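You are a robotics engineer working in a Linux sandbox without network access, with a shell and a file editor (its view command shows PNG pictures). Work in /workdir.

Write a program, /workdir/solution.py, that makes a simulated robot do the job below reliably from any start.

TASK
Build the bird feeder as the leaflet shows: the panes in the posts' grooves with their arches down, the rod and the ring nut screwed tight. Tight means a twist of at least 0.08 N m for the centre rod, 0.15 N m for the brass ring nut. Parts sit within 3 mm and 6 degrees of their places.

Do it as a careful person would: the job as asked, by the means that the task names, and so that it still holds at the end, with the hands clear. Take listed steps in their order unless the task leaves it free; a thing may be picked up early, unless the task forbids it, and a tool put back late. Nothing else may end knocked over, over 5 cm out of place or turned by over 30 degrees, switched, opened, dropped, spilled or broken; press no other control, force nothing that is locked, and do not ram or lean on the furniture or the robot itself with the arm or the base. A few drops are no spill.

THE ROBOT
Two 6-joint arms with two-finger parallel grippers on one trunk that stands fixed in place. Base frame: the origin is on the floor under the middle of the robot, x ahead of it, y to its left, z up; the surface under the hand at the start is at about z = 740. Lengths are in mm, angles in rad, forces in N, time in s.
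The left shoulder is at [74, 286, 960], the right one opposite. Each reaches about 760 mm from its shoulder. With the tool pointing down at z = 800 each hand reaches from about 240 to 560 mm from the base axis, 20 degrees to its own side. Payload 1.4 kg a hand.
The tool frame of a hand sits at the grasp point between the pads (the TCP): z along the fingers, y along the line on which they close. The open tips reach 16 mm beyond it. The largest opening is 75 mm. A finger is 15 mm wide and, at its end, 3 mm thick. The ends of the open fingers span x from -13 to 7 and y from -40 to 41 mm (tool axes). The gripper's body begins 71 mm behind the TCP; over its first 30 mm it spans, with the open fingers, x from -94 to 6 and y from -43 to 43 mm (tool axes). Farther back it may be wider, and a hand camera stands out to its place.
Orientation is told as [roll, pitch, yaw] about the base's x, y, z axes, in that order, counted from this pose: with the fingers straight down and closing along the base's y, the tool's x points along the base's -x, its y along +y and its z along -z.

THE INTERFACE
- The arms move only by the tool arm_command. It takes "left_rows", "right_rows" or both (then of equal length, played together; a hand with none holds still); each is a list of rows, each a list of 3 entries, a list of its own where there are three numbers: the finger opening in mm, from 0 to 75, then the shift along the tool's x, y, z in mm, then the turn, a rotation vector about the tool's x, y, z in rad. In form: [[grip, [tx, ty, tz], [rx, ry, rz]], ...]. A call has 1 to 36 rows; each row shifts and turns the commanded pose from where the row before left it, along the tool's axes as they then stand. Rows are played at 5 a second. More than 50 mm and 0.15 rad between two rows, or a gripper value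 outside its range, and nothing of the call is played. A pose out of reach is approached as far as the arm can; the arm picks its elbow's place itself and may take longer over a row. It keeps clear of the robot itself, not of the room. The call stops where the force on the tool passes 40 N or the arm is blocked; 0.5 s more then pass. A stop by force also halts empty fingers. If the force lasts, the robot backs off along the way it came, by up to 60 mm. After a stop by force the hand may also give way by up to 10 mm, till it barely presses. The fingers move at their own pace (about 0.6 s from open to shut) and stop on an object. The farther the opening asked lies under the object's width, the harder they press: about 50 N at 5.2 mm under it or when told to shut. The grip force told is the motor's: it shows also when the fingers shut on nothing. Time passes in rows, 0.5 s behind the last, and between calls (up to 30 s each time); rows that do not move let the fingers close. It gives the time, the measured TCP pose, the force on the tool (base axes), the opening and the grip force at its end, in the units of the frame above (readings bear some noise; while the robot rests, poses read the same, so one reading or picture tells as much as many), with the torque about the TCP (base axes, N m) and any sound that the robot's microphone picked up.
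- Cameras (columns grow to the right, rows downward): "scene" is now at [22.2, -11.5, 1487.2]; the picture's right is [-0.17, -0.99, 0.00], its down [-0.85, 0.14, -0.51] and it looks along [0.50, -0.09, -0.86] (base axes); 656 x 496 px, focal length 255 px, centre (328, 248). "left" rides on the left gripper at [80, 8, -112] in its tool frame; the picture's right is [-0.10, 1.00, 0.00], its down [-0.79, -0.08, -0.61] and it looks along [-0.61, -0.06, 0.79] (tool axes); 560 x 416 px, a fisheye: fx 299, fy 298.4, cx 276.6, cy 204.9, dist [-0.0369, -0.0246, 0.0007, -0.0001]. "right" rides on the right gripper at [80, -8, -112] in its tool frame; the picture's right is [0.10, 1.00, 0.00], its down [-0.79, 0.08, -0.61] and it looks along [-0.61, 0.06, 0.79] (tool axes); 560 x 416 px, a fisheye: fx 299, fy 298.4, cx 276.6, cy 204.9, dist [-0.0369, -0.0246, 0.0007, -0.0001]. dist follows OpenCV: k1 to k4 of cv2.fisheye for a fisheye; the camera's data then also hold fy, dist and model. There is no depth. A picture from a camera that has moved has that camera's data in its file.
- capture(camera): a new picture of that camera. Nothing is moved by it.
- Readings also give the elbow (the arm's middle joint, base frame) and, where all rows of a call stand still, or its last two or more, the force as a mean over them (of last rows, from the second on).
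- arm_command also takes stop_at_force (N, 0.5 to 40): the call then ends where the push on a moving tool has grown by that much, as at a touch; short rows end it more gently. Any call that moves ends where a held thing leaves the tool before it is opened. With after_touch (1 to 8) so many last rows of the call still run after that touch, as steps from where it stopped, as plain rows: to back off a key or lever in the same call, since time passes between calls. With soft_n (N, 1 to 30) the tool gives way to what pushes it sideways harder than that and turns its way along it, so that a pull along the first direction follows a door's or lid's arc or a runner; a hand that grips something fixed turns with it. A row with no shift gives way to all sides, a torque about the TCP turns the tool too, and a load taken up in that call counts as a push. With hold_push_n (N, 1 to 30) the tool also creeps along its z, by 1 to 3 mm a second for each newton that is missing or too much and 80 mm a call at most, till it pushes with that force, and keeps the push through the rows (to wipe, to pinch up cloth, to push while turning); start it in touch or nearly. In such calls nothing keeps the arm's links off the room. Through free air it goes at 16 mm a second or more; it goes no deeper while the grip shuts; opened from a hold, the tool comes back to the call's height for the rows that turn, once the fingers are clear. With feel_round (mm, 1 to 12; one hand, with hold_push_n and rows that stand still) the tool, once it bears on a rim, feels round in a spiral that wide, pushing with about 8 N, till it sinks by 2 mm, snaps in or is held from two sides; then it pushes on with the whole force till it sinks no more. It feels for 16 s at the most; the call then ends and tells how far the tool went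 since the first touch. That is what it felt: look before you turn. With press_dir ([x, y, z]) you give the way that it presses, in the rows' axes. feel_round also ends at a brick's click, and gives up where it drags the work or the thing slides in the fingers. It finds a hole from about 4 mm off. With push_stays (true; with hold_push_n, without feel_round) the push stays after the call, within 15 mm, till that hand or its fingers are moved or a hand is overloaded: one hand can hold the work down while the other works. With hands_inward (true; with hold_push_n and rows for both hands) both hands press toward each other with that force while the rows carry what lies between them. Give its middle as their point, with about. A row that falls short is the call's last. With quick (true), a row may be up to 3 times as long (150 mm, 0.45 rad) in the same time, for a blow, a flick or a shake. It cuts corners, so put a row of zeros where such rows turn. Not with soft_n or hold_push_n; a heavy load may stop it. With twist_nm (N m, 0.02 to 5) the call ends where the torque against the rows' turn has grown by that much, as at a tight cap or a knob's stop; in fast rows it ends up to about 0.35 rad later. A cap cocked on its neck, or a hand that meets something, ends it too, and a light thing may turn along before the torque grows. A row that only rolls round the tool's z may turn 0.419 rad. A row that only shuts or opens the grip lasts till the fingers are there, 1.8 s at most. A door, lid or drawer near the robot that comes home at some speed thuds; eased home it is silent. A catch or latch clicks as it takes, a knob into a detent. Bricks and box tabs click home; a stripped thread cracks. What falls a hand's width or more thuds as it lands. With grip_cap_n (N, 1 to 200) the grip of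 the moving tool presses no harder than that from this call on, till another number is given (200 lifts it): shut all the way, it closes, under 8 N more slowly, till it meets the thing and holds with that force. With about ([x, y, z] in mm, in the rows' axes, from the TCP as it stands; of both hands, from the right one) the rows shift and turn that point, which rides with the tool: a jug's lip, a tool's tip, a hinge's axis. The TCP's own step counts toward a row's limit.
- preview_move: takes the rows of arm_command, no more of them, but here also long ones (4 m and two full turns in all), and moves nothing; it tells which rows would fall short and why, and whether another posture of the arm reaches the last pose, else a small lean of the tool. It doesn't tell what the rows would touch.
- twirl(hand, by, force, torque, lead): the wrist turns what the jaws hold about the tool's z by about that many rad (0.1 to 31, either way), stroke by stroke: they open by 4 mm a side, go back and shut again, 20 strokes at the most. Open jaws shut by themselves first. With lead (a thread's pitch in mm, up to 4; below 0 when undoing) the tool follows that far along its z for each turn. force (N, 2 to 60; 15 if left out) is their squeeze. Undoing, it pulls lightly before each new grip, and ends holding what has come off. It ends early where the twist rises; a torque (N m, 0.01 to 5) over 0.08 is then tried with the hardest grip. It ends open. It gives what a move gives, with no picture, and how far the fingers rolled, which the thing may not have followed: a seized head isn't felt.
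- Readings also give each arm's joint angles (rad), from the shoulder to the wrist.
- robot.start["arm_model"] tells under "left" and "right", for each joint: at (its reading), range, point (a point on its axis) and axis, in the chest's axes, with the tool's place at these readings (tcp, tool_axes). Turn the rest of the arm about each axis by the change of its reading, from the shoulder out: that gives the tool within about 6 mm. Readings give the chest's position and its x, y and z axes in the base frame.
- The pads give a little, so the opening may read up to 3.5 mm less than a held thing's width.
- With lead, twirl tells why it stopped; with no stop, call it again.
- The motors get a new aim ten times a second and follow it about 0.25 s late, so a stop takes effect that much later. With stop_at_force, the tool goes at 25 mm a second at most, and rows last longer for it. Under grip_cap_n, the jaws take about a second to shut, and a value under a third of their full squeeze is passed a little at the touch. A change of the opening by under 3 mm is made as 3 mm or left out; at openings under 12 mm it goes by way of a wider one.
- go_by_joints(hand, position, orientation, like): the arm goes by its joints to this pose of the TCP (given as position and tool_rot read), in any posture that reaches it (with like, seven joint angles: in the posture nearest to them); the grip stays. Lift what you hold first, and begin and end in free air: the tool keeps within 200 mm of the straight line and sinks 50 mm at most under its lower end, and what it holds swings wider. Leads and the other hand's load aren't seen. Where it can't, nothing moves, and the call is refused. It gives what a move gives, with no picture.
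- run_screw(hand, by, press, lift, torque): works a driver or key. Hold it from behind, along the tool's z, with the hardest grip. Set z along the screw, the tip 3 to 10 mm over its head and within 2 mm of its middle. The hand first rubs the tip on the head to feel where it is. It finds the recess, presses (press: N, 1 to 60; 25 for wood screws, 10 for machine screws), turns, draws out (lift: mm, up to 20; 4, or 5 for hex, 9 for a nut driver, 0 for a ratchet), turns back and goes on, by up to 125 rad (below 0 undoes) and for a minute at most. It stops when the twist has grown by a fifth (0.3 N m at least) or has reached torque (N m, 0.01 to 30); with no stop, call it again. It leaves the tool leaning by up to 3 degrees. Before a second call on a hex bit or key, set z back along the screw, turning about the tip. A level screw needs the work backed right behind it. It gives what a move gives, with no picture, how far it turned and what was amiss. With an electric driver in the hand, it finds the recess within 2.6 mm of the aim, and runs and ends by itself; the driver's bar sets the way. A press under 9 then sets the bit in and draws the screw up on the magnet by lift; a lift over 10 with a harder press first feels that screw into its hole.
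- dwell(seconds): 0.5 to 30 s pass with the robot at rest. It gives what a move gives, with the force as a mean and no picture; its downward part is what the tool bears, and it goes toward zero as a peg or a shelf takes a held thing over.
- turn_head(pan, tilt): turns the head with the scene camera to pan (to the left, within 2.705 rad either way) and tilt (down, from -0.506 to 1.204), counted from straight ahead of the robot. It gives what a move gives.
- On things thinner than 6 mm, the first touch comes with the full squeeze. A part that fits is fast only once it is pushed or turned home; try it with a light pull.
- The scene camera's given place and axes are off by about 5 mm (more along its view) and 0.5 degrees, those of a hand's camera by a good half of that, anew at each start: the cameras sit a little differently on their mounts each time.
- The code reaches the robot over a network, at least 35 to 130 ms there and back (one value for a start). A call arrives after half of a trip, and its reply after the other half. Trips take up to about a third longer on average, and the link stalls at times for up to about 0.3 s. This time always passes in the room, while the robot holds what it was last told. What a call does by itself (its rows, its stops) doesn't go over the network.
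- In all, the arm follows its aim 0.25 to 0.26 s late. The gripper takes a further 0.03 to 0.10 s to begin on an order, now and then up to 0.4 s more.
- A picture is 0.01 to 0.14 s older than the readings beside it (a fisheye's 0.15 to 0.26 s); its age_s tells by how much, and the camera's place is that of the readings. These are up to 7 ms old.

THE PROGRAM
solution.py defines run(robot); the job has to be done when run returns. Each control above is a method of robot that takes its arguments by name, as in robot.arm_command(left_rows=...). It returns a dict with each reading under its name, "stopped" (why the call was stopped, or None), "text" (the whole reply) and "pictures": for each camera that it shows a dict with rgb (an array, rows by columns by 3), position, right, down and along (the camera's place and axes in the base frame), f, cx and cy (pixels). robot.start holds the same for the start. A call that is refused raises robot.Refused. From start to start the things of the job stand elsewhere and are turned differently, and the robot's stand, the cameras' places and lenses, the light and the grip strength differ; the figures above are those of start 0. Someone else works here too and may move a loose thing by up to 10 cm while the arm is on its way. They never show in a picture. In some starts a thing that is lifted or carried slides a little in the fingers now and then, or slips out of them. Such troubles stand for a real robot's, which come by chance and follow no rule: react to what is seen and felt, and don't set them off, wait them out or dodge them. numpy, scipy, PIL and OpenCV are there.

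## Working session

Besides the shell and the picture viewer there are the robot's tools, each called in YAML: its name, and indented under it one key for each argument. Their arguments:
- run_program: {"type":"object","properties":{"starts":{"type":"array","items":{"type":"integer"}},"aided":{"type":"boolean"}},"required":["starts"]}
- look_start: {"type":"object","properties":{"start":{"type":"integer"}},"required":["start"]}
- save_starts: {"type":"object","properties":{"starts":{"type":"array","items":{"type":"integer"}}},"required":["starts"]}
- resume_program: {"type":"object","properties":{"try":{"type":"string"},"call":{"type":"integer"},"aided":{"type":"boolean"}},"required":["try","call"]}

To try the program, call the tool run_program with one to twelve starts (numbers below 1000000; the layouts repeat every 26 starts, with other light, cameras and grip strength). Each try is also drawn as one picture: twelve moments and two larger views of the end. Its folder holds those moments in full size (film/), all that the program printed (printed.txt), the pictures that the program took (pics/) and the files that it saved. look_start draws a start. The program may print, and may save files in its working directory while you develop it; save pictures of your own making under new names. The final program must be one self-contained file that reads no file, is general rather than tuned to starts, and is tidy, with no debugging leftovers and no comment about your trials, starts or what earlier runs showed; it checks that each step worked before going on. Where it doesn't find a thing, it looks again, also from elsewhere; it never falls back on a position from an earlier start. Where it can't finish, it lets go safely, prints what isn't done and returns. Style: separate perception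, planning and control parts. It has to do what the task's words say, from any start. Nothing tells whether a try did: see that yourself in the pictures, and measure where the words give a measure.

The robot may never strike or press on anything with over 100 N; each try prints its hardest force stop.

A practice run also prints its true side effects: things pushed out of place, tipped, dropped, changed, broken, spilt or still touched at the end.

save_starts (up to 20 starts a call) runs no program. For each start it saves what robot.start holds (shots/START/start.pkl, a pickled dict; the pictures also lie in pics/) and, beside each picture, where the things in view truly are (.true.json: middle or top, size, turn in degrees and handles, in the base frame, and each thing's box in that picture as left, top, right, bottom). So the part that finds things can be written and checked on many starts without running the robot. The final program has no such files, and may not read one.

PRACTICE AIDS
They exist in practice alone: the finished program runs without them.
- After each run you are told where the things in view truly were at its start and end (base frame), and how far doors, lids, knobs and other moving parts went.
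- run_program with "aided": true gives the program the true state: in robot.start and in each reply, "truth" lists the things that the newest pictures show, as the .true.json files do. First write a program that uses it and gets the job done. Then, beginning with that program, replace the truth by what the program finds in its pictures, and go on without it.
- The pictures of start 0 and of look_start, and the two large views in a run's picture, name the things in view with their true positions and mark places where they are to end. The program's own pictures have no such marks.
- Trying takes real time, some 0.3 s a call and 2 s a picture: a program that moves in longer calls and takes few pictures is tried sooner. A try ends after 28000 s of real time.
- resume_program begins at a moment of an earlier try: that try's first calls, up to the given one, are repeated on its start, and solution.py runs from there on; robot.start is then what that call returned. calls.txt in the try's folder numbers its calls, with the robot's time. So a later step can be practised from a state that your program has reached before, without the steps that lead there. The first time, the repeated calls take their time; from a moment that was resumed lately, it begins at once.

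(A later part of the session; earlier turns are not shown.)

```bash
cd /workdir; cat src/j_grasp.py
```

```text
# ======================================================================================================================
# Planning: grasps
# ======================================================================================================================

BACK_OFF, TAKE_GAP, LEAVE_GAP, TURN_GAP, LIFT, TIPS_OVER = 35.0, 12.0, 8.0, 22.0, 12.0, 4.0
STROKE_STEP = 0.08


class Hold:
    """A way to hold a thing: the arm, the tool's pose in the thing's frame, and the width between the pads.

    The hand may come in with a slight lean, which the thing takes on as the fingers shut, and may at last press down
    by some mm. A rough hold is askew, and only serves to get a thing out of a tight place.
    """

    def __init__(self, arm, grasp, width, lean=0.0, press=0.0, rough=False):
        self.arm, self.grasp, self.width, self.lean, self.press, self.rough = arm, grasp, width, turn(X * lean), press, rough

    def tool(self, thing, back=0.0):
        return thing.world() @ self.grasp @ self.lean @ shift(0, 0, -back)


def strain(room):
    """The cost of a posture that keeps so far from the limits."""
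    return np.where(room > 0.03, 0.06 / np.maximum(room, 0.03), np.inf)


def tightness(clearance):
    return np.where(clearance > 0, 1 / (1 + np.maximum(clearance, 0) / 2), np.inf)


def still_room(world, without=()):
    """The obstacles that stay when the arms are out of the way."""
    nodes = [thing for thing in world.things if thing not in without and not world.holder(thing)]
    return Room(nodes + world.zones + [world.plate])


def grasp_costs(arm, room, kind, t, grasps, gaps, rise, past_it=True):
    """The cost of each grasp for taking or leaving a thing at pose t, from where it is lifted by rise.

    The hand has to come in along its z with the given gap, clear of all else and, with past_it, of the thing.
    """
    tools, gaps = (t @ grasps).reshape(-1, 4, 4), np.broadcast_to(gaps, grasps.shape[:-2]).ravel()
    stages = [tools, tools @ shift(0, 0, -BACK_OFF), moved_by(tools, rise * Z)]
    stages += [moved_by(tools, height * Z) for height in np.arange(35, rise - 10, 35)]
    postures, margins = arm.inverse(stages, 1)
    costs = strain(margins.min(0))
    with_thing = Room(room.nodes + [Node(t, None, kind.shape)]) if past_it else room
    for i, stage in enumerate(postures):
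        rows = np.flatnonzero(np.isfinite(costs))
        if len(rows):
            cost = tightness((with_thing if i < 2 else room).clearance(arm, stage[rows], gaps[rows]))
            costs[rows] += cost if i == 0 else 0.3 * cost
    return costs.reshape(grasps.shape[:-2])


def all_grasps(kind):
    """A kind's grasps in each of its spins."""
    return kind.spins[:, None] @ kind.grasps


def take_costs(world, thing, without=()):
    """The cost of each of a thing's grasps for each arm, and the lean that they call for: none, if there is a choice."""
    kind, room, choices = thing.kind, still_room(world, (thing, *without)), []
    neighbours = Room([node for node in room.nodes if not node.hangs_on(thing.parent)])
    racked = thing.parent is not None and thing.parent.kind is PANE_RACK
    for lean in (0.0, 0.09, -0.09, 0.15, -0.15, 0.21, -0.21)[:7 if racked else 3 if kind is PANE else 1]:
        grasps = all_grasps(kind) @ turn(X * lean)
        costs = np.array([grasp_costs(arm, room, kind, thing.world(), grasps, kind.widths + TAKE_GAP, thing.depth + LIFT)
                          for arm in world.arms])
        for arm, table in zip(world.arms, costs):
            spin, i = np.nonzero(np.isfinite(table))
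            shut = hand_parts(arm, thing.world() @ grasps[spin, i], kind.widths[i])
            table[spin, i] += np.clip(2 - np.min([neighbours.gaps(*part) for part in shut], 0) / 4, 0, 3)
        choices.append((costs + kind.costs + 5 * abs(lean), lean))
        if min(costs.min() for costs, _ in choices) < 2 + 10 * abs(lean):
            break
    return min(choices, key=lambda choice: choice[0].min())


def seat_costs(world, arm, thing, seat, grasps, widths):
    """The cost of each of some grasps for putting a thing into a seat, in each of the spins that it may have there."""
    kind = thing.kind
    t = world.base.world() @ seat @ shift(0, 0, kind.fall)
    costs = grasp_costs(arm, still_room(world, [thing]), kind, t, kind.seat_spins[:, None] @ grasps,
                        widths + LEAVE_GAP, kind.entry - kind.fall + LIFT, False)
    if kind.thread:
        onward = np.maximum.accumulate([np.roll(costs, i, 0) for i in range(9)])
        costs = onward[2] + 0.25 * np.isinf(onward).sum(0)
    return costs


def cheapest(costs):
    return np.unravel_index(np.argmin(costs), np.shape(costs))


def plan_seating(world, arm, seats):
    """The cheapest of some seats for what an arm holds: (cost, seat, the thing's pose in it)."""
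    thing = arm.held
    costs = [seat_costs(world, arm, thing, seat, inv(thing.t)[None], arm.gap)[:, 0] for seat in seats]
    i, spin = cheapest(costs)
    return costs[i][spin], seats[i], seats[i] @ thing.kind.seat_spins[spin]


def seating_options(world, arm, thing, seats):
    """The cost of each of a kind's grasps for putting a thing in the best of some seats."""
    kind = thing.kind
    return np.min([seat_costs(world, arm, thing, seat, kind.grasps, kind.widths) for seat in seats], (0, 1))


def plan_stroke(room, arm, thing, tool, gap):
    """The postures that turn a tool clockwise round an upright thing, as far as it goes."""
    angles = np.arange(0, 3.5, STROKE_STEP)
    postures, margins = arm.inverse([spun(tool, thing.world()[:3, 3], -angle) for angle in angles])
    clear = room.clearance(arm, postures, gap)
    bad = (margins < 0.031) | (clear < min(1, clear[0] - 1)) | np.r_[False, np.abs(np.diff(postures, axis=0)).max(1) > 0.5]
    return postures[:max(bad.argmax(), 1)] if bad.any() else postures


def plan_screwing(world, thing):
    """The hold on a thing that stands on its thread from which the longest strokes can be made."""
    thread, room, choices = thing.kind.thread, still_room(world, [thing]), []
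    for arm, spin in itertools.product(world.arms, spins(24)):
        tool = thing.world() @ spin @ thread.grasp
        postures = plan_stroke(room, arm, thing, tool, thread.width + TURN_GAP)
        cost = 3 * strain(arm.room(postures)).max() + 5 * (arm.inverse(tool @ shift(0, 0, -BACK_OFF))[1] < 0.01)
        if len(postures) > 6 and np.isfinite(cost):
            choices.append((cost - len(postures), Hold(arm, spin @ thread.grasp, thread.width)))
    if not choices:
        raise Trouble("no way to turn the " + thing.name)
    return min(choices, key=first)[1]


def arm_nodes(arm, q, gap):
    """An arm's parts as they would stand in some posture."""
    frames = arm.frames(q[None])
    parts = hand_parts(arm, frames[6], gap) + [(arm.joints[i].shape, frames[i]) for i in (1, 2, 3)]
    return [Node(poses[0], None, shape) for shape, poses in parts]


def hands_apart(hold, taker, grasps, widths):
    """How far a second hand keeps from one that holds a thing, while the one comes in and the other leaves."""
    tools = np.array([hold.grasp, hold.grasp @ shift(0, 0, -BACK_OFF / 2)])
    parts = hand_parts(hold.arm, tools, [hold.width, hold.width + LEAVE_GAP])
    giver = Room([Node(t, None, shape) for shape, poses in parts for t in poses])
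    return np.min([giver.gaps(shape, poses) for back in (0, BACK_OFF / 2)
                   for shape, poses in hand_parts(taker, grasps @ shift(0, 0, -back), widths + TAKE_GAP)], 0)


def plan_hand_over(world, thing, hold, wishes, rng):
    """Where and how the other hand takes a thing over; wishes are the costs of the kind's grasps for it.

    Gives (cost, the giver's posture, the taker's hold), or None.
    """
    kind, giver, taker = thing.kind, hold.arm, world.other(hold.arm)
    spin, index = np.nonzero(np.broadcast_to(np.isfinite(wishes), all_grasps(kind).shape[:2]))
    if not len(index):
        return None
    grasps, widths = all_grasps(kind)[spin, index], kind.widths[index]
    costs = (wishes + kind.costs + kind.shallow)[index] + 3 * tightness(hands_apart(hold, taker, grasps, widths) - 2) - 0.4
    costs += 1 + grasps[:, :3, 2] @ hold.grasp[:3, 2]
    best = np.argsort(costs)[:min(40, np.isfinite(costs).sum())]
    if not len(best):
        return None
    grasps, widths, costs = grasps[best], widths[best], costs[best]

    count = 500
    tools = np.tile(pose(), (count, 1, 1))
    tools[:, :3, 3] = rng.uniform((280, -220, 850), (580, 220, 1080), (count, 3))
    angles = rng.uniform((-2.0, 0.0, -2.0), (0.3, 1.7, 2.0), (count, 3)) * (giver.side, -1, 1)
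    tools[:, :3, :3] = Rotation.from_euler("ZYZ", angles).as_matrix() @ TOOL_DOWN
    giving, margins = giver.inverse([tools, tools @ shift(0, 0, -BACK_OFF)], 1)
    away = np.linalg.norm(tools[:, :2, 3] - world.base.world()[:2, 3], axis=1)
    own = strain(margins.min(0)) + np.clip((190 - away) / 100, 0, 1) + (tools[:, 2, 3] - 850) / 400
    room = still_room(world, [thing])
    rows = np.flatnonzero(np.isfinite(own))
    rows = rows[room.clearance(giver, giving[0, rows], hold.width, (kind.shape, inv(hold.grasp))) > 20]
    taken = (tools[rows] @ inv(hold.grasp))[:, None] @ grasps
    taking, margins = taker.inverse([taken, taken @ shift(0, 0, -BACK_OFF)], 1)
    total = own[rows, None] + costs + strain(margins.min(0))
    for i, j in zip(*np.unravel_index(np.argsort(total, None)[:min(60, np.isfinite(total).sum())], total.shape)):
        limbs = Room(arm_nodes(giver, giving[0, rows[i]], hold.width)[4:] + room.nodes)
        if limbs.clearance(taker, taking[:, i, j], widths[j] + TAKE_GAP).min() > 20:
            return total[i, j], giving[0, rows[i]], Hold(taker, grasps[j], widths[j])
    return None


def relay_options(world, arm, thing, wishes):
    """The cost of each of a kind's grasps for the other hand, if an arm is then to take the thing back as it wishes."""
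    kind, costs = thing.kind, [np.full(len(wishes), np.inf)]
    for spin, i in itertools.product(kind.spins[::len(kind.spins) // 4 + 1], np.argsort(wishes + kind.costs)[:18:3]):
        if np.isfinite(wishes[i]):
            hold = Hold(arm, spin @ kind.grasps[i], kind.widths[i])
            apart = hands_apart(hold, world.other(arm), kind.grasps, kind.widths)
            costs.append(wishes[i] + 1 + kind.grasps[:, :3, 2] @ hold.grasp[:3, 2] + tightness(apart - 4))
    return np.min(costs, 0)


def plan_take(world, thing, seats, rng):
    """How to take a thing: so that it can go straight to a seat, else by a hand-over, else anyhow. None if not at all."""
    kind = thing.kind
    takes, lean = take_costs(world, thing)
    takes += rng.uniform(0, 0.4 * min(thing.misses, 3), takes.shape)

    def hold(choice):
        return Hold(world.arms[choice[0]], all_grasps(kind)[choice[1:]], kind.widths[choice[2]], lean, kind.presses[choice[2]])

    if not np.isfinite(takes).any():
        return None
    if seats:
        wishes = np.array([seating_options(world, arm, thing, seats) for arm in world.arms])
        direct = takes + wishes[:, None]
        if direct.min() < 4.5:
            return hold(cheapest(direct))
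        choices = [(direct.min(), cheapest(direct))]
        onward = [relay_options(world, arm, thing, wish) for arm, wish in zip(world.arms, wishes)][::-1]
        varied = takes + rng.uniform(0, 0.5, takes.shape) + np.minimum(onward, 9)[:, None]
        for choice in zip(*np.unravel_index(np.argsort(varied, None)[:min(6, np.isfinite(takes).sum())], takes.shape)):
            over = plan_hand_over(world, thing, hold(choice), wishes[1 - choice[0]], rng)
            if over:
                choices.append((takes[choice] + over[0], choice))
        if np.isfinite(min(choices, key=first)[0]):
            return hold(min(choices, key=first)[1])
        takes += np.where(np.isfinite(wishes.min(1)), 0, 2)[:, None, None]
    return hold(cheapest(takes))


def plan_rough_take(world, thing, rng):
    """A rough hold on a thing that lies within easy reach but where none of its grasps has room; or None."""
    kind, t, room, count = thing.kind, thing.world(), still_room(world, [thing]), 30000
    index, changes = rng.choice(np.flatnonzero(kind.presses == 0), count), rng.uniform(-1, 1, (count, 4))
    askew = turned_by(pose(), changes[:, :3] * (0.55, 0.15, 0.45), vec(1, 0, 13))
    grasps = rng.choice(kind.spins, count) @ kind.grasps[index] @ moved_by(askew, np.outer(1.5 * changes[:, 3] - 1, Z))
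    rows = np.flatnonzero((t @ grasps)[:, 2, 2] < -0.4)[:5000]
    costs = kind.costs[index[rows]] + np.linalg.norm(changes[rows, :3] * (2, 0, 2), axis=1) - 0.5 * changes[rows, 3]
    costs = [costs + grasp_costs(arm, room, kind, t, grasps[rows], kind.widths[index[rows]] + TAKE_GAP, thing.depth + LIFT)
             + (np.inf if norm((thing.middle() - arm.foot)[:2]) > 600 else 0) for arm in world.arms]
    if not np.isfinite(costs).any():
        return None
    arm, row = cheapest(costs)
    return Hold(world.arms[arm], grasps[rows[row]], kind.widths[index[rows[row]]], rough=True)


def plan_righting(world, post):
    """How an empty hand sets a tipped post upright: its hold and the tool's pose at the end; or None."""
    t, room = post.world(), still_room(world, [post])
    upright = pose((world.base.world() @ post.seat)[:3, 3], rotation_onto(t[:3, 2], Z) @ t[:3, :3])
    arms = [arm for arm in world.arms if not arm.held]
    costs = [POST.costs + sum(grasp_costs(arm, room, POST, each, POST.grasps, POST.widths + TAKE_GAP, 0)
                              for each in (t, upright)) for arm in arms]
    if not np.isfinite(costs).any():
        return None
    arm, i = cheapest(costs)
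    return Hold(arms[arm], POST.grasps[i], POST.widths[i]), upright


def plan_pairing(world, things, seats):
    """The seat for the first of some like things, chosen so that all of them can be put in with the least trouble."""
    kind = things[0].kind
    takes = np.array([take_costs(world, thing, things[:i])[0].min(1) for i, thing in enumerate(things)])
    puts = np.array([[seating_options(world, arm, things[0], [seat]) for arm in world.arms] for seat in seats])
    direct = (takes[:, None] + puts).min((2, 3))
    handed = 4 + (takes.min(2)[:, None] + (puts + kind.costs).min(2)[:, ::-1]).min(2)
    costs = np.minimum(np.minimum(direct, handed), 15)
    order = min(itertools.permutations(range(len(seats)), len(things)), key=lambda way: costs[range(len(way)), way].sum())
    return seats[order[0]]


def plan_spot(world, arm, keep_off, rng):
    """A free place on the table, in easy reach, where an arm can put down what it holds; keep_off is a Room.

    Where the hand can't get so low, the thing is set down on its edge, to tip over from there.
    """
    thing, room = arm.held, still_room(world, [arm.held])
    brink, grasp = 25 + thing.shape.radius, inv(thing.t)
    spots = rng.uniform((215, world.sides[0] + brink, -PI), (620, world.sides[1] - brink, PI), (3000, 3))
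    spots = np.array([flat(x, y, TABLE, yaw) for x, y, yaw in spots])
    rests = [rest @ spin for rest, _ in thing.kind.rests for spin in thing.kind.spins]
    rest = min(rests, key=lambda t: (t @ grasp)[2, 2].round(1))
    for tip in np.arange(0, 1.6, 0.25):
        poses = spots @ thing.kind.resting(turn(tip * unit(cross((rest @ grasp)[:3, 2], -Z))) @ rest)
        costs = strain(arm.inverse(poses @ grasp, 1)[1])
        poses, costs = poses[np.isfinite(costs)], costs[np.isfinite(costs)]
        costs += np.linalg.norm(poses[:, :2, 3] - thing.middle()[:2], axis=1) / 300
        costs += np.maximum(np.linalg.norm(poses[:, :2, 3] - arm.foot[:2], axis=1) - 380, 0) / 100
        free = np.minimum(room.gaps(thing.shape, poses), keep_off.gaps(thing.shape, poses))
        costs += np.where(free > 13, (Room.FAR - free) / 5, np.inf)
        for i in np.argsort(costs)[:min(100, np.isfinite(costs).sum())]:
            if grasp_costs(arm, room, thing.kind, moved_by(poses[i], 3 * Z), grasp[None], arm.gap + 16, 40, False)[0] < 3:
                return poses[i]
    raise Trouble("no free place for the " + thing.name)


def height_of(thing):
    return carry(thing.world(), thing.shape.corners)[:, 2].max() - TABLE


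def nearer_arm(world, point):
    return min(world.arms, key=lambda arm: norm(point - arm.foot))


def plan_pull(world, arm, thing):
    """The way over the table to where an arm gets at a thing more easily: not too far out, and clear of others."""
    room, t = still_room(world, [thing]), thing.world()
    pulls = (spins(24)[:, None, :3, 0] * vec(25, 45, 70, 100, 130)[:, None]).reshape(-1, 3)
    gaps = np.array([room.gaps(thing.shape, moved_by(t, share * pulls)) for share in np.linspace(0, 1, 9)])
    ends = thing.middle() + pulls
    costs = np.abs(np.linalg.norm((ends - arm.foot)[:, :2], axis=1) - 380) + 0.3 * np.linalg.norm(pulls, axis=1) - 4 * gaps[-1]
    costs += 30 * np.maximum(np.minimum(gaps[0], 9) - 1 - gaps.min(0), 0)
    costs += np.maximum((280, world.sides[0] + 40) - ends[:, :2], 0).sum(1)
    return pulls[costs.argmin()]


def leaning_tools(arm, point, leans, count, rng):
    """Tool poses that lean from an arm towards a point, by an angle in some range, and are rolled anyhow."""
    angles = rng.uniform((-0.6, -leans[1], -PI), (0.6, -leans[0], PI), (count, 3))
    angles[:, 0] += math.atan2(*(point - arm.foot)[1::-1])
    tools = np.tile(pose(), (count, 1, 1))
    tools[:, :3, :3] = Rotation.from_euler("ZYZ", angles).as_matrix() @ TOOL_DOWN
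    return tools


def rear_of(thing, back):
    """The place on the table just behind the middle of a thing."""
    outline = carry(thing.world(), thing.shape.beads[:, :3])
    middle = outline.mean(0)
    behind = ((outline - middle) @ back + thing.shape.beads[:, 3])[np.abs(cross(outline - middle, back)[:, 2]) < 15]
    return vec(*middle[:2], TABLE) + behind.max(initial=0) * back


def plan_sweep(arm, rooms, tools, costs, way, gap, load=None):
    """The best of some tool poses to come down to and to go along a way from: (cost, pose, the clear part of the way).

    The first of two Rooms counts for coming down, the other for going along.
    """
    shares = np.linspace(min(35 / norm(way), 1), 1, 4)
    postures, margins = arm.inverse([moved_by(tools, by) for by in (30 * Z, 0 * Z, *np.outer(shares, way))], 1)
    costs = costs + strain(margins[:3].min(0))
    rows = np.argsort(costs)[:min(len(tools) // 3, np.isfinite(costs).sum())]
    if not len(rows):
        return np.inf, None, way
    clear = np.array([rooms[i > 1].clearance(arm, stage[rows], gap, load) for i, stage in enumerate(postures)])
    stages = np.maximum.accumulate(3 * tightness(clear) + strain(margins[:, rows]))[2:]
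    costs = costs[rows] + stages + 2 * (1 - shares[:, None])
    length, row = cheapest(costs)
    return costs[length, row], tools[rows[row]], shares[length] * way


def plan_draw(world, arm, thing, rng):
    """How the tips of a shut hand draw a thing along, from just over where they touch; gives what plan_sweep does.

    They go down behind it, or on top of one that is thin or has a hollow there.
    """
    pull, count, rooms = plan_pull(world, arm, thing), 2000, [still_room(world, [thing])] * 2
    if thing.kind in (PANE, WASHER, NUT, CONE, CUP):
        beads = carry(thing.world(), thing.shape.beads[:, :3])
        costs = np.linalg.norm((beads - beads.mean(0))[:, :2], axis=1) / 5 + (beads[:, 2].max() - beads[:, 2]) / 2
        chosen = rng.choice(np.argsort(costs)[:40], count)
        points, costs, way = beads[chosen], costs[chosen], pull + 10 * unit(pull)
    else:
        leads, rooms[0] = rng.uniform(5, 20, count), still_room(world)
        points, costs, way = rear_of(thing, -unit(pull)) - np.outer(leads, unit(pull)), leads / 10, pull + 20 * unit(pull)
    tools = leaning_tools(arm, thing.middle(), (0.0, 1.15), count, rng)
    tips = np.array(FINGERTIP) @ tools[:, :3, :3].transpose(0, 2, 1)
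    tools[:, :3, 3] = points + TIPS_OVER * Z - tips[np.arange(count), tips[..., 2].argmin(1)]
    return plan_sweep(arm, rooms, tools, costs + tools[:, 2, 2], way, 0.0)


def plan_rake(world, hold, stick, thing, rng):
    """How a part in a hand goes down behind a thing and draws it nearer; gives what plan_sweep does."""
    arm, beads, count, load = hold.arm, stick.shape.beads, 600, (stick.shape, inv(hold.grasp))
    pull = plan_pull(world, arm, thing)
    back = -unit(pull)
    rear = rear_of(thing, back)
    tools = leaning_tools(arm, rear, (0.4, 1.7), count, rng)
    points = carry(load[1], beads[:, :3]) @ tools[:, :3, :3].transpose(0, 2, 1)
    low = (points[..., 2] - beads[:, 3]).argmin(1)
    tips = points[np.arange(count), low]
    tools[:, :3, 3] = rear + 2.5 * Z + 12 * back + beads[low, 3:] * (back + Z) - tips
    costs = np.maximum((points @ back).max(1) - tips @ back - 8, 0) / 10 + (TABLE + 100 - tools[:, 2, 3]) / 40
    rooms = still_room(world, [stick]), still_room(world, [stick, thing])
    return plan_sweep(arm, rooms, tools, costs, pull - 12 * back, hold.width, load)


def plan_stick(world, thing, rng):
    """Another loose part, and the hold on it, with which a thing can be raked; or None."""
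    choices = [(np.inf, None, None)]
    for stick in world.of_kind(PERCH, NUT):
        if stick is not thing and stick.seat is None and not thing.parent and min(choices, key=first)[0] > 3:
            kind, takes = stick.kind, take_costs(world, stick)[0]
            takes += rng.uniform(0, 0.3, takes.shape) - np.abs(kind.grasps[:, 0, 3]) / 60
            for arm, costs in zip(world.arms, takes):
                for i in zip(*np.unravel_index(np.argsort(costs, None)[:min(5, np.isfinite(costs).sum())], costs.shape)):
                    hold = Hold(arm, all_grasps(kind)[i], kind.widths[i[1]])
                    choices.append((costs[i] + plan_rake(world, hold, stick, thing, rng)[0], stick, hold))
    cost, stick, hold = min(choices, key=first)
    return (stick, hold) if np.isfinite(cost) else None
```

```bash
cd /workdir/tmp; cat dv.py; ls ../runs/035_start64 ../runs/035_start64/film; python3 dv.py 035_start64 358 404
```

```text
import sys,cv2,numpy as np,glob,os
run=sys.argv[1]; ims=[]
have=sorted(int(os.path.basename(f)[:4]) for f in glob.glob(f'/workdir/runs/{run}/dv/[0-9]*.jpg'))
for n in sys.argv[2:]:
    n=min(have,key=lambda k:abs(k-int(n)-.1))
    im=cv2.imread(f'/workdir/runs/{run}/dv/{n:04d}.jpg')
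    im=np.ascontiguousarray(im[::-1,::-1]) if im.shape[1]==840 else cv2.resize(im,(840,624))
    cv2.putText(im,str(n),(5,20),0,.7,(255,255,255),2); ims.append(im)
while len(ims)%2 and len(ims)>1: ims.append(ims[0]*0)
im=np.vstack([np.hstack(ims[i:i+2]) for i in range(0,len(ims),2)])
if len(ims)>2: im=cv2.resize(im,None,fx=.75,fy=.75,interpolation=cv2.INTER_AREA)
cv2.imwrite('/workdir/tmp/o.png',im)
../runs/035_start64:
calls.txt
cp0021.pkl
cp0065.pkl
cp0095.pkl
cp0125.pkl
cp0151.pkl
cp0200.pkl
cp0240.pkl
cp0278.pkl
cp0334.pkl
cp0498.pkl
cp0545.pkl
dev.txt
dv
film
film.png
log.pkl
pics
printed.txt
solution.py

../runs/035_start64/film:
00_0s.png
01_43s.png
02_88s.png
03_117s.png
04_168s.png
05_250s.png
06_346s.png
07_487s.png
08_677s.png
09_798s.png
10_939s.png
11_1056s.png
```

View /workdir/tmp/o.png

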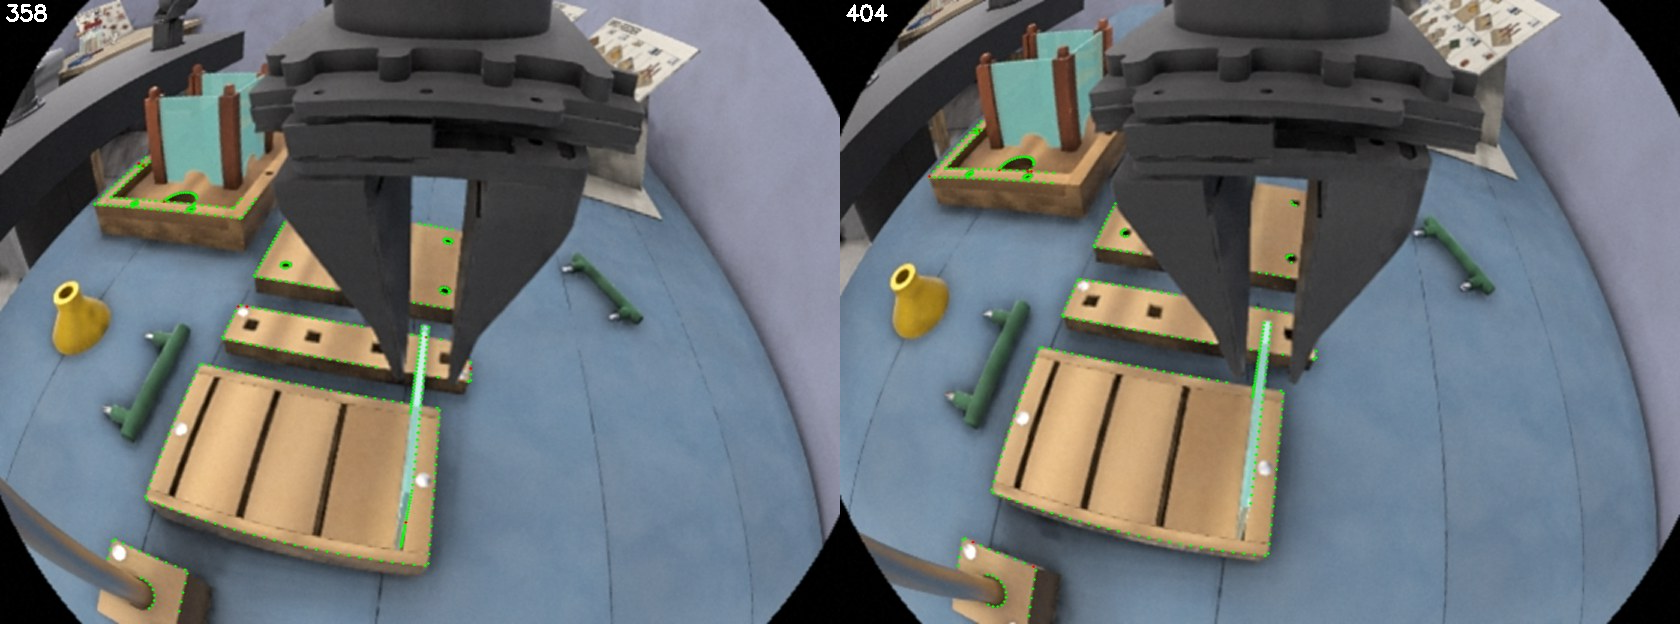

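```bash
cd /workdir; cat tmp/dev.py; cat tmp/x13.py; cat tmp/x7.py; cat tmp/rec.py; cat tmp/ed.py
```

```text
# ---- development tail: logging, overlays, checkpoints
import traceback,json,sys
LOG=open('dev.txt','w'); DEPTH=[0]; REC=[None]
def log(*a):
    r=REC[0]; print(f'{r.n:4d} {r.t:6.1f}',' '*DEPTH[0],*a,file=LOG,flush=True)
def short(x):
    if isinstance(x,(Arm,Thing,Kind)): return x.name
    if isinstance(x,Hold): return f'{x.arm.name}{x.grasp[:3,3].round()}z{x.grasp[:3,2].round(2)}'
    if isinstance(x,np.ndarray): return str(x[:3,3].round(1)) if x.shape==(4,4) else str(x.round(2)) if x.size<=6 else f'<{len(x)}>'
    if isinstance(x,(float,np.floating)): return f'{x:.2f}'
    if isinstance(x,(tuple,list)): return '('+','.join(map(short,x))+')'
    if isinstance(x,(int,str,bool,np.bool_,type(None))): return str(x)
    return '.'
def traced(cls,name,after=None):
    f=getattr(cls,name)
    def g(self,*a,**k):
        log(name,*map(short,a)); DEPTH[0]+=1
        try: r=f(self,*a,**k)
        except Trouble as e:
            if not getattr(e,'told',0): log('TROUBLE',e); e.told=1
            raise
        except Exception as e:
            if not getattr(e,'told',0): log('BUG',traceback.format_exc()); print('BUG',repr(e)); e.told=1
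            raise
        finally: DEPTH[0]-=1
        if after: after(self,r,*a)
        return r
    g.__name__=name; setattr(cls,name,g)
os.makedirs('dv',exist_ok=True)
def flush_view():
    if not CUR: return
    im,n=CUR.pop(); cv2.imwrite(f'dv/{n:04d}.jpg',im,[cv2.IMWRITE_JPEG_QUALITY,88])
CUR=[]
_look=Driver.look
def look(self,name):
    flush_view(); v=_look(self,name); im=cv2.resize(v.rgb.astype(np.uint8)[:,:,::-1],None,fx=1.5,fy=1.5,interpolation=cv2.INTER_CUBIC); CUR.append((im,REC[0].n)); return v
Driver.look=look
_try=World.try_fit
def try_fit(self,view,thing,extra=0.,start=None):
    r=_try(self,view,thing,extra,start)
    if REC[0].n and not QUIET:
        old=thing.t; d=r.result[3]; thing.t=old@step(d); tr=Trace(view,thing,self.blinds()); tr.search(2)
        if r.count>(40 if thing.kind.shape.colour=='wood' else 0):
            log(f' fit{"+" if np.ndim(extra) else ""} {thing.name} {"S" if view.node is self.head_camera else "L" if view.node is self.left.camera else "R"} n{r.count} sh{r.share:.2f}/{r.fair:.2f} su{r.surprise:.0f} d{d[:3].round(1)}{(d[3:]*1000).round()}')
        if CUR:
            for u,o in zip(tr.pixels,(np.abs(tr.misfit())<1)&(tr.strength>0)): cv2.circle(CUR[0][0],tuple(np.rint(((u+.5)*1.5-.5)*16).astype(int)),12,((0,255,0) if r.share>.45 else (0,255,255)) if o else (0,0,255),-1,cv2.LINE_AA,4)
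        thing.t=old
    return r
World.try_fit=try_fit
QUIET=[]; _rival=World.rival
def rival(self,view,thing,poses):
    QUIET.append(1)
    try: r=_rival(self,view,thing,poses)
    finally: QUIET.pop()
    if r[0]>5: log(' rival',thing.name,round(r[0]),offset(thing.t,r[1]).round(2))
    return r
World.rival=rival
def globs():
    g={}
    for k,v in globals().items():
        if isinstance(v,Kind): g[id(v)]=(k,); g[id(v.shape)]=(k,'shape')
    for k,v in SEATS.items():
        for i,s in enumerate(v): g[id(s)]=(g[id(k)][0],i)
    return g
def save(job,tag):
    g=globs(); g[id(job.driver.robot)]=('robot',)
    class P(pickle.Pickler):
        def persistent_id(s,o):
            if isinstance(o,type) and o.__module__==Job.__module__: return ('cls',o.__name__)
            return g.get(id(o))
    r=job.driver.reply; job.driver.reply=None
    with open(f'cp{REC[0].n:04d}.pkl','wb') as f: P(f).dump(job)
    job.driver.reply=r; log('CHECKPOINT',tag)
_insist=Job.insist
def insist(self,action,*a):
    n=sum(t.seat is not None for t in self.world.things); k=self.due()[:1] if action.__name__=='advance' else a
    _insist(self,action,*a); save(self,k[0].name if k else 'step')
Job.insist=insist
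def upgrade(job):
    W=job.world; W.__dict__.setdefault('refuted',[]); W.plate.shape=plate_shape()
    for a in W.arms: a.__dict__.setdefault('pinch',a.gap)
    for t in W.things: t.__dict__.setdefault("astray",False); t.__dict__.setdefault("started",False); t.__dict__.setdefault("misses",0)
    W.__dict__.setdefault('knocks',[]); job.__dict__.setdefault('misfits',0); job.__dict__.setdefault('put_off',collections.Counter())
    if W.sides is not None: W.zones[0].shape=zone_shape((300,W.sides[0]-VERGE,TABLE),(1200,-1500,950))
    job.hands.__dict__.setdefault('misses',collections.Counter())
    return job
def restore(path,robot):
    class U(pickle.Unpickler):
        def persistent_load(s,k):
            if k[0]=='robot': return robot
            if k[0]=='cls': return globals()[k[1]]
            o=globals()[k[0]]
            return o if len(k)==1 else o.shape if k[1]=='shape' else SEATS[o][k[1]]
    return U(open(path,'rb')).load()
def st(arm,d): return f'{arm.name} tcp{arm.tool.world()[:3,3].round(1)} gap{arm.gap:.1f}'
def err(s): h=s.height(); e=s.error(h); return f'h {h:.1f} err{e[:2].round(2)}{(e[3:]*1000).round()} bias{s.bias[:3].round(1)}'
for n in 'search find track_down close_on take hand_over draw put_down drag let_go set_upright pull_out'.split(): traced(Hands,n)
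for n in 'approach align probe stir descend run_in_grooves sound leave'.split(): traced(Fitter,n,lambda s,r,*a: log(' ->',short(r),err(s)))
for n in 'start tighten'.split(): traced(Screwer,n)
_stroke=Screwer.stroke
def stroke(self,hold,postures):
    r=_stroke(self,hold,postures); log('stroke',len(postures),'twist',round(r,3),'base yaw',round(yaw_of(self.world.base.t),3),'z',round(self.thing.t[2,3]-self.seat[2,3],1)); return r
Screwer.stroke=stroke
for n in 'begin place_base bring install review advance'.split(): traced(Job,n)
_glide=Driver.glide
def glide(self,arm,goal,*a,**k):
    _glide(self,arm,goal,*a,**k); t=arm.tool.world(); log(' glide off',(t[:3,3]-goal[:3,3]).round(1),(rotvec(t[:3,:3]@goal[:3,:3].T)*1000).round())
Driver.glide=glide
_grip=Driver.grip
def grip(self,arm,*a,**k):
    M=self.reply and self.reply[arm.name+'_moment']; w=arm.tool.world(); _grip(self,arm,*a,**k); log(' grip',short(a),st(arm,self),'F',self.reply[arm.name+'_grip_force'],'M',M and M[2],self.reply[arm.name+'_moment'][2],'spring',round(-rotvec(arm.tool.world()[:3,:3]@w[:3,:3].T)[2]*10,2))
Driver.grip=grip
_likely=likely_poses
def likely_poses(world,shots,thing,rng):
    tr=_likely(world,shots,thing,rng); m,sh,t=tr[0]; r=REC[0]
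    lead=m-max([o for o,_,e in tr if np.greater(thing.kind.apart(t,e),(6,.3)).any()],default=0)
    log(' LIKELY',thing.name,len(shots),'shots share %.2f merit %.0f lead %.0f'%(sh,m,lead),carry(t,thing.shape.middle).round(),t[2,:3].round(2))
    ims=[]
    for s in shots:
        im=s.view.rgb[...,::-1].astype(np.uint8); im=cv2.resize(im,None,fx=1.4,fy=1.4,interpolation=cv2.INTER_CUBIC)
        d=Node(t,None,thing.shape); x=Trace(s.view,d,s.blinds+[d]); x.search(2)
        for u,o in zip(x.pixels,x.hits()): cv2.circle(im,tuple(np.rint(((u+.5)*1.4-.5)*16).astype(int)),12,(0,255,0) if o else (0,0,255),-1,cv2.LINE_AA,4)
        c=(np.clip(np.rint(s.view.project(carry(t,thing.shape.middle))-130).astype(int),0,s.view.size-260)*1.4).astype(int)
        ims.append(im[c[1]:c[1]+363,c[0]:c[0]+363][::-1,::-1])
    ims+=[ims[0]*0]*(-len(ims)%4); cv2.imwrite(f'dv/lost{r.n:04d}.jpg',np.vstack([np.hstack(ims[i:i+4]) for i in range(0,len(ims),4)]))
    return tr
def start_job(robot):
    REC[0]=robot=Recorder(robot)
    if robot.start.get('time',0)>0 or 'arm_model' not in robot.start:
        path,n=[l.split() for l in open('/workdir/tmp/resume.txt') if l.split()[0].split('start')[1]==os.getcwd().split('start')[1].split('_')[0]][0]; robot.n=int(n)
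        return upgrade(restore(f'/workdir/runs/{path}/cp{int(n):04d}.pkl',robot)),True
    return Job(robot),False
def run(robot):
    job,resumed=start_job(robot)
    try: script(job,resumed)
    except Exception:
        s=traceback.format_exc(); log(s); print(s.strip().splitlines()[-1],job.undone()[:1])
        try: save(job,'failed')
        except Exception: pass
    try: _insist(job,job.clear_hands)
    except Exception: s=traceback.format_exc(); log(s); print('clear:',s.strip().splitlines()[-1])
    flush_view(); r=REC[0]; print('calls',r.n,'sim',round(r.t),'wait',round(r.wait),'cpu',round(time.process_time()))

traced(Hands,'inspect',lambda s,r,*a: log(' INSPECT ->',short(r)))
traced(Fitter,'check_hold',lambda s,r,*a: log(' SHOWN',s.thing.name,round(s.shown,2)))
_park=Hands.park
def park(self,arm,*a):
    if sys._getframe(1).f_code.co_name=='ready': log('READY parks',arm.name)
    return _park(self,arm,*a)
Hands.park=park
# posts, panes and frame only; a post is tipped on purpose to practise righting it
def print(*a,**k):
    import builtins
    if 'file' in k: return builtins.print(*a,**k)
    s=' '.join(map(str,a)); log('SAY',s); builtins.print(REC[0].n,s[:70])
def script(job,resumed):
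    W=job.world; H=job.hands; S=int(os.getcwd().split('start')[1].split('_')[0])
    job.insist(job.begin); job.insist(job.place_base)
    for k in (ROD,CONE): W.zones.append(Node(W.base.world()@SEATS[k][0],None,k.shape,'zone'))
    _due=Job.due; Job.due=lambda s:[k for k in _due(s) if k in (POST,PANE,FRAME)]
    def tip():
        panes=[p for p in W.of_kind(PANE) if p.seat is not None]
        near=lambda post:[p for p in panes if norm((p.seat-post.seat)[:2,3])<70]
        posts=[p for p in W.of_kind(POST) if p.seat is not None and len(near(p))==1]
        if not posts: return
        post=posts[(S+len(panes))%len(posts)]; away=(post.seat-near(post)[0].seat)[:3,3]
        t0=post.t; post.t=max(post.seat@W.TIPPINGS[1:],key=lambda t:t[:3,2]@away); plan=plan_righting(W,post); goal=post.world(); post.t=t0
        if not plan: return print('no plan to tip')
        hold=plan[0]; H.make_room(hold.arm); H.close_on(hold,post); job.driver.glide(hold.arm,goal@relative(hold.arm.tool,post),5); H.let_go(hold.arm,hold.arm.gap+1)
        print('tipped on purpose'); job.suspect()
    todo=[] if S in (64,35) else [1,2]
    for _ in range(20):
        if not job.due(): break
        job.insist(job.advance)
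        if todo and 4-len(W.free_seats(PANE))==todo[0]: todo.pop(0); tip()
def print(*a,**k):
    import builtins
    if 'file' in k: return builtins.print(*a,**k)
    s=' '.join(map(str,a)); log('SAY',s); builtins.print(s[:90])
def script(job,resumed):
    if not resumed: return job.build()
    while job.due(): job.insist(job.advance)
# ---- development recorder
import pickle,time,os,zlib
np.set_printoptions(precision=2,suppress=True,linewidth=200)
class Recorder:
    def __init__(s,robot):
        s.r=robot; s.start=robot.start; s.Refused=robot.Refused; s.f=open('log.pkl','wb'); s.n=0; s.tag=''; s.t=0; s.wait=0
        s.put(('start',{},robot.start,''))
    def put(s,x):
        r=dict(x[2]); r['pictures']={k:{**p,'rgb':cv2.imencode('.png',p['rgb'])[1]} for k,p in r.get('pictures',{}).items()}
        pickle.dump((x[0],x[1],r,x[3]),s.f); s.f.flush()
    def __getattr__(s,name):
        def call(**kw):
            t=time.time(); r=getattr(s.r,name)(**kw); s.wait+=time.time()-t; s.n+=1; s.t=r.get('time',s.t); s.put((name,kw,r,s.tag)); return r
        return call
def _p(p): return '/workdir/'+p if '.' in p else '/workdir/src/'+p+'.py'
def sub(p,old,new,cnt=1):
    p=_p(p); s=open(p).read(); assert old in s,(p,old[:60]); open(p,'w').write(s.replace(old,new,cnt))
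def cut(p,a,b,new):
    p=_p(p); s=open(p).read(); i=s.index(a); j=s.index(b,i) if b else len(s); open(p,'w').write(s[:i]+new+s[j:])
```

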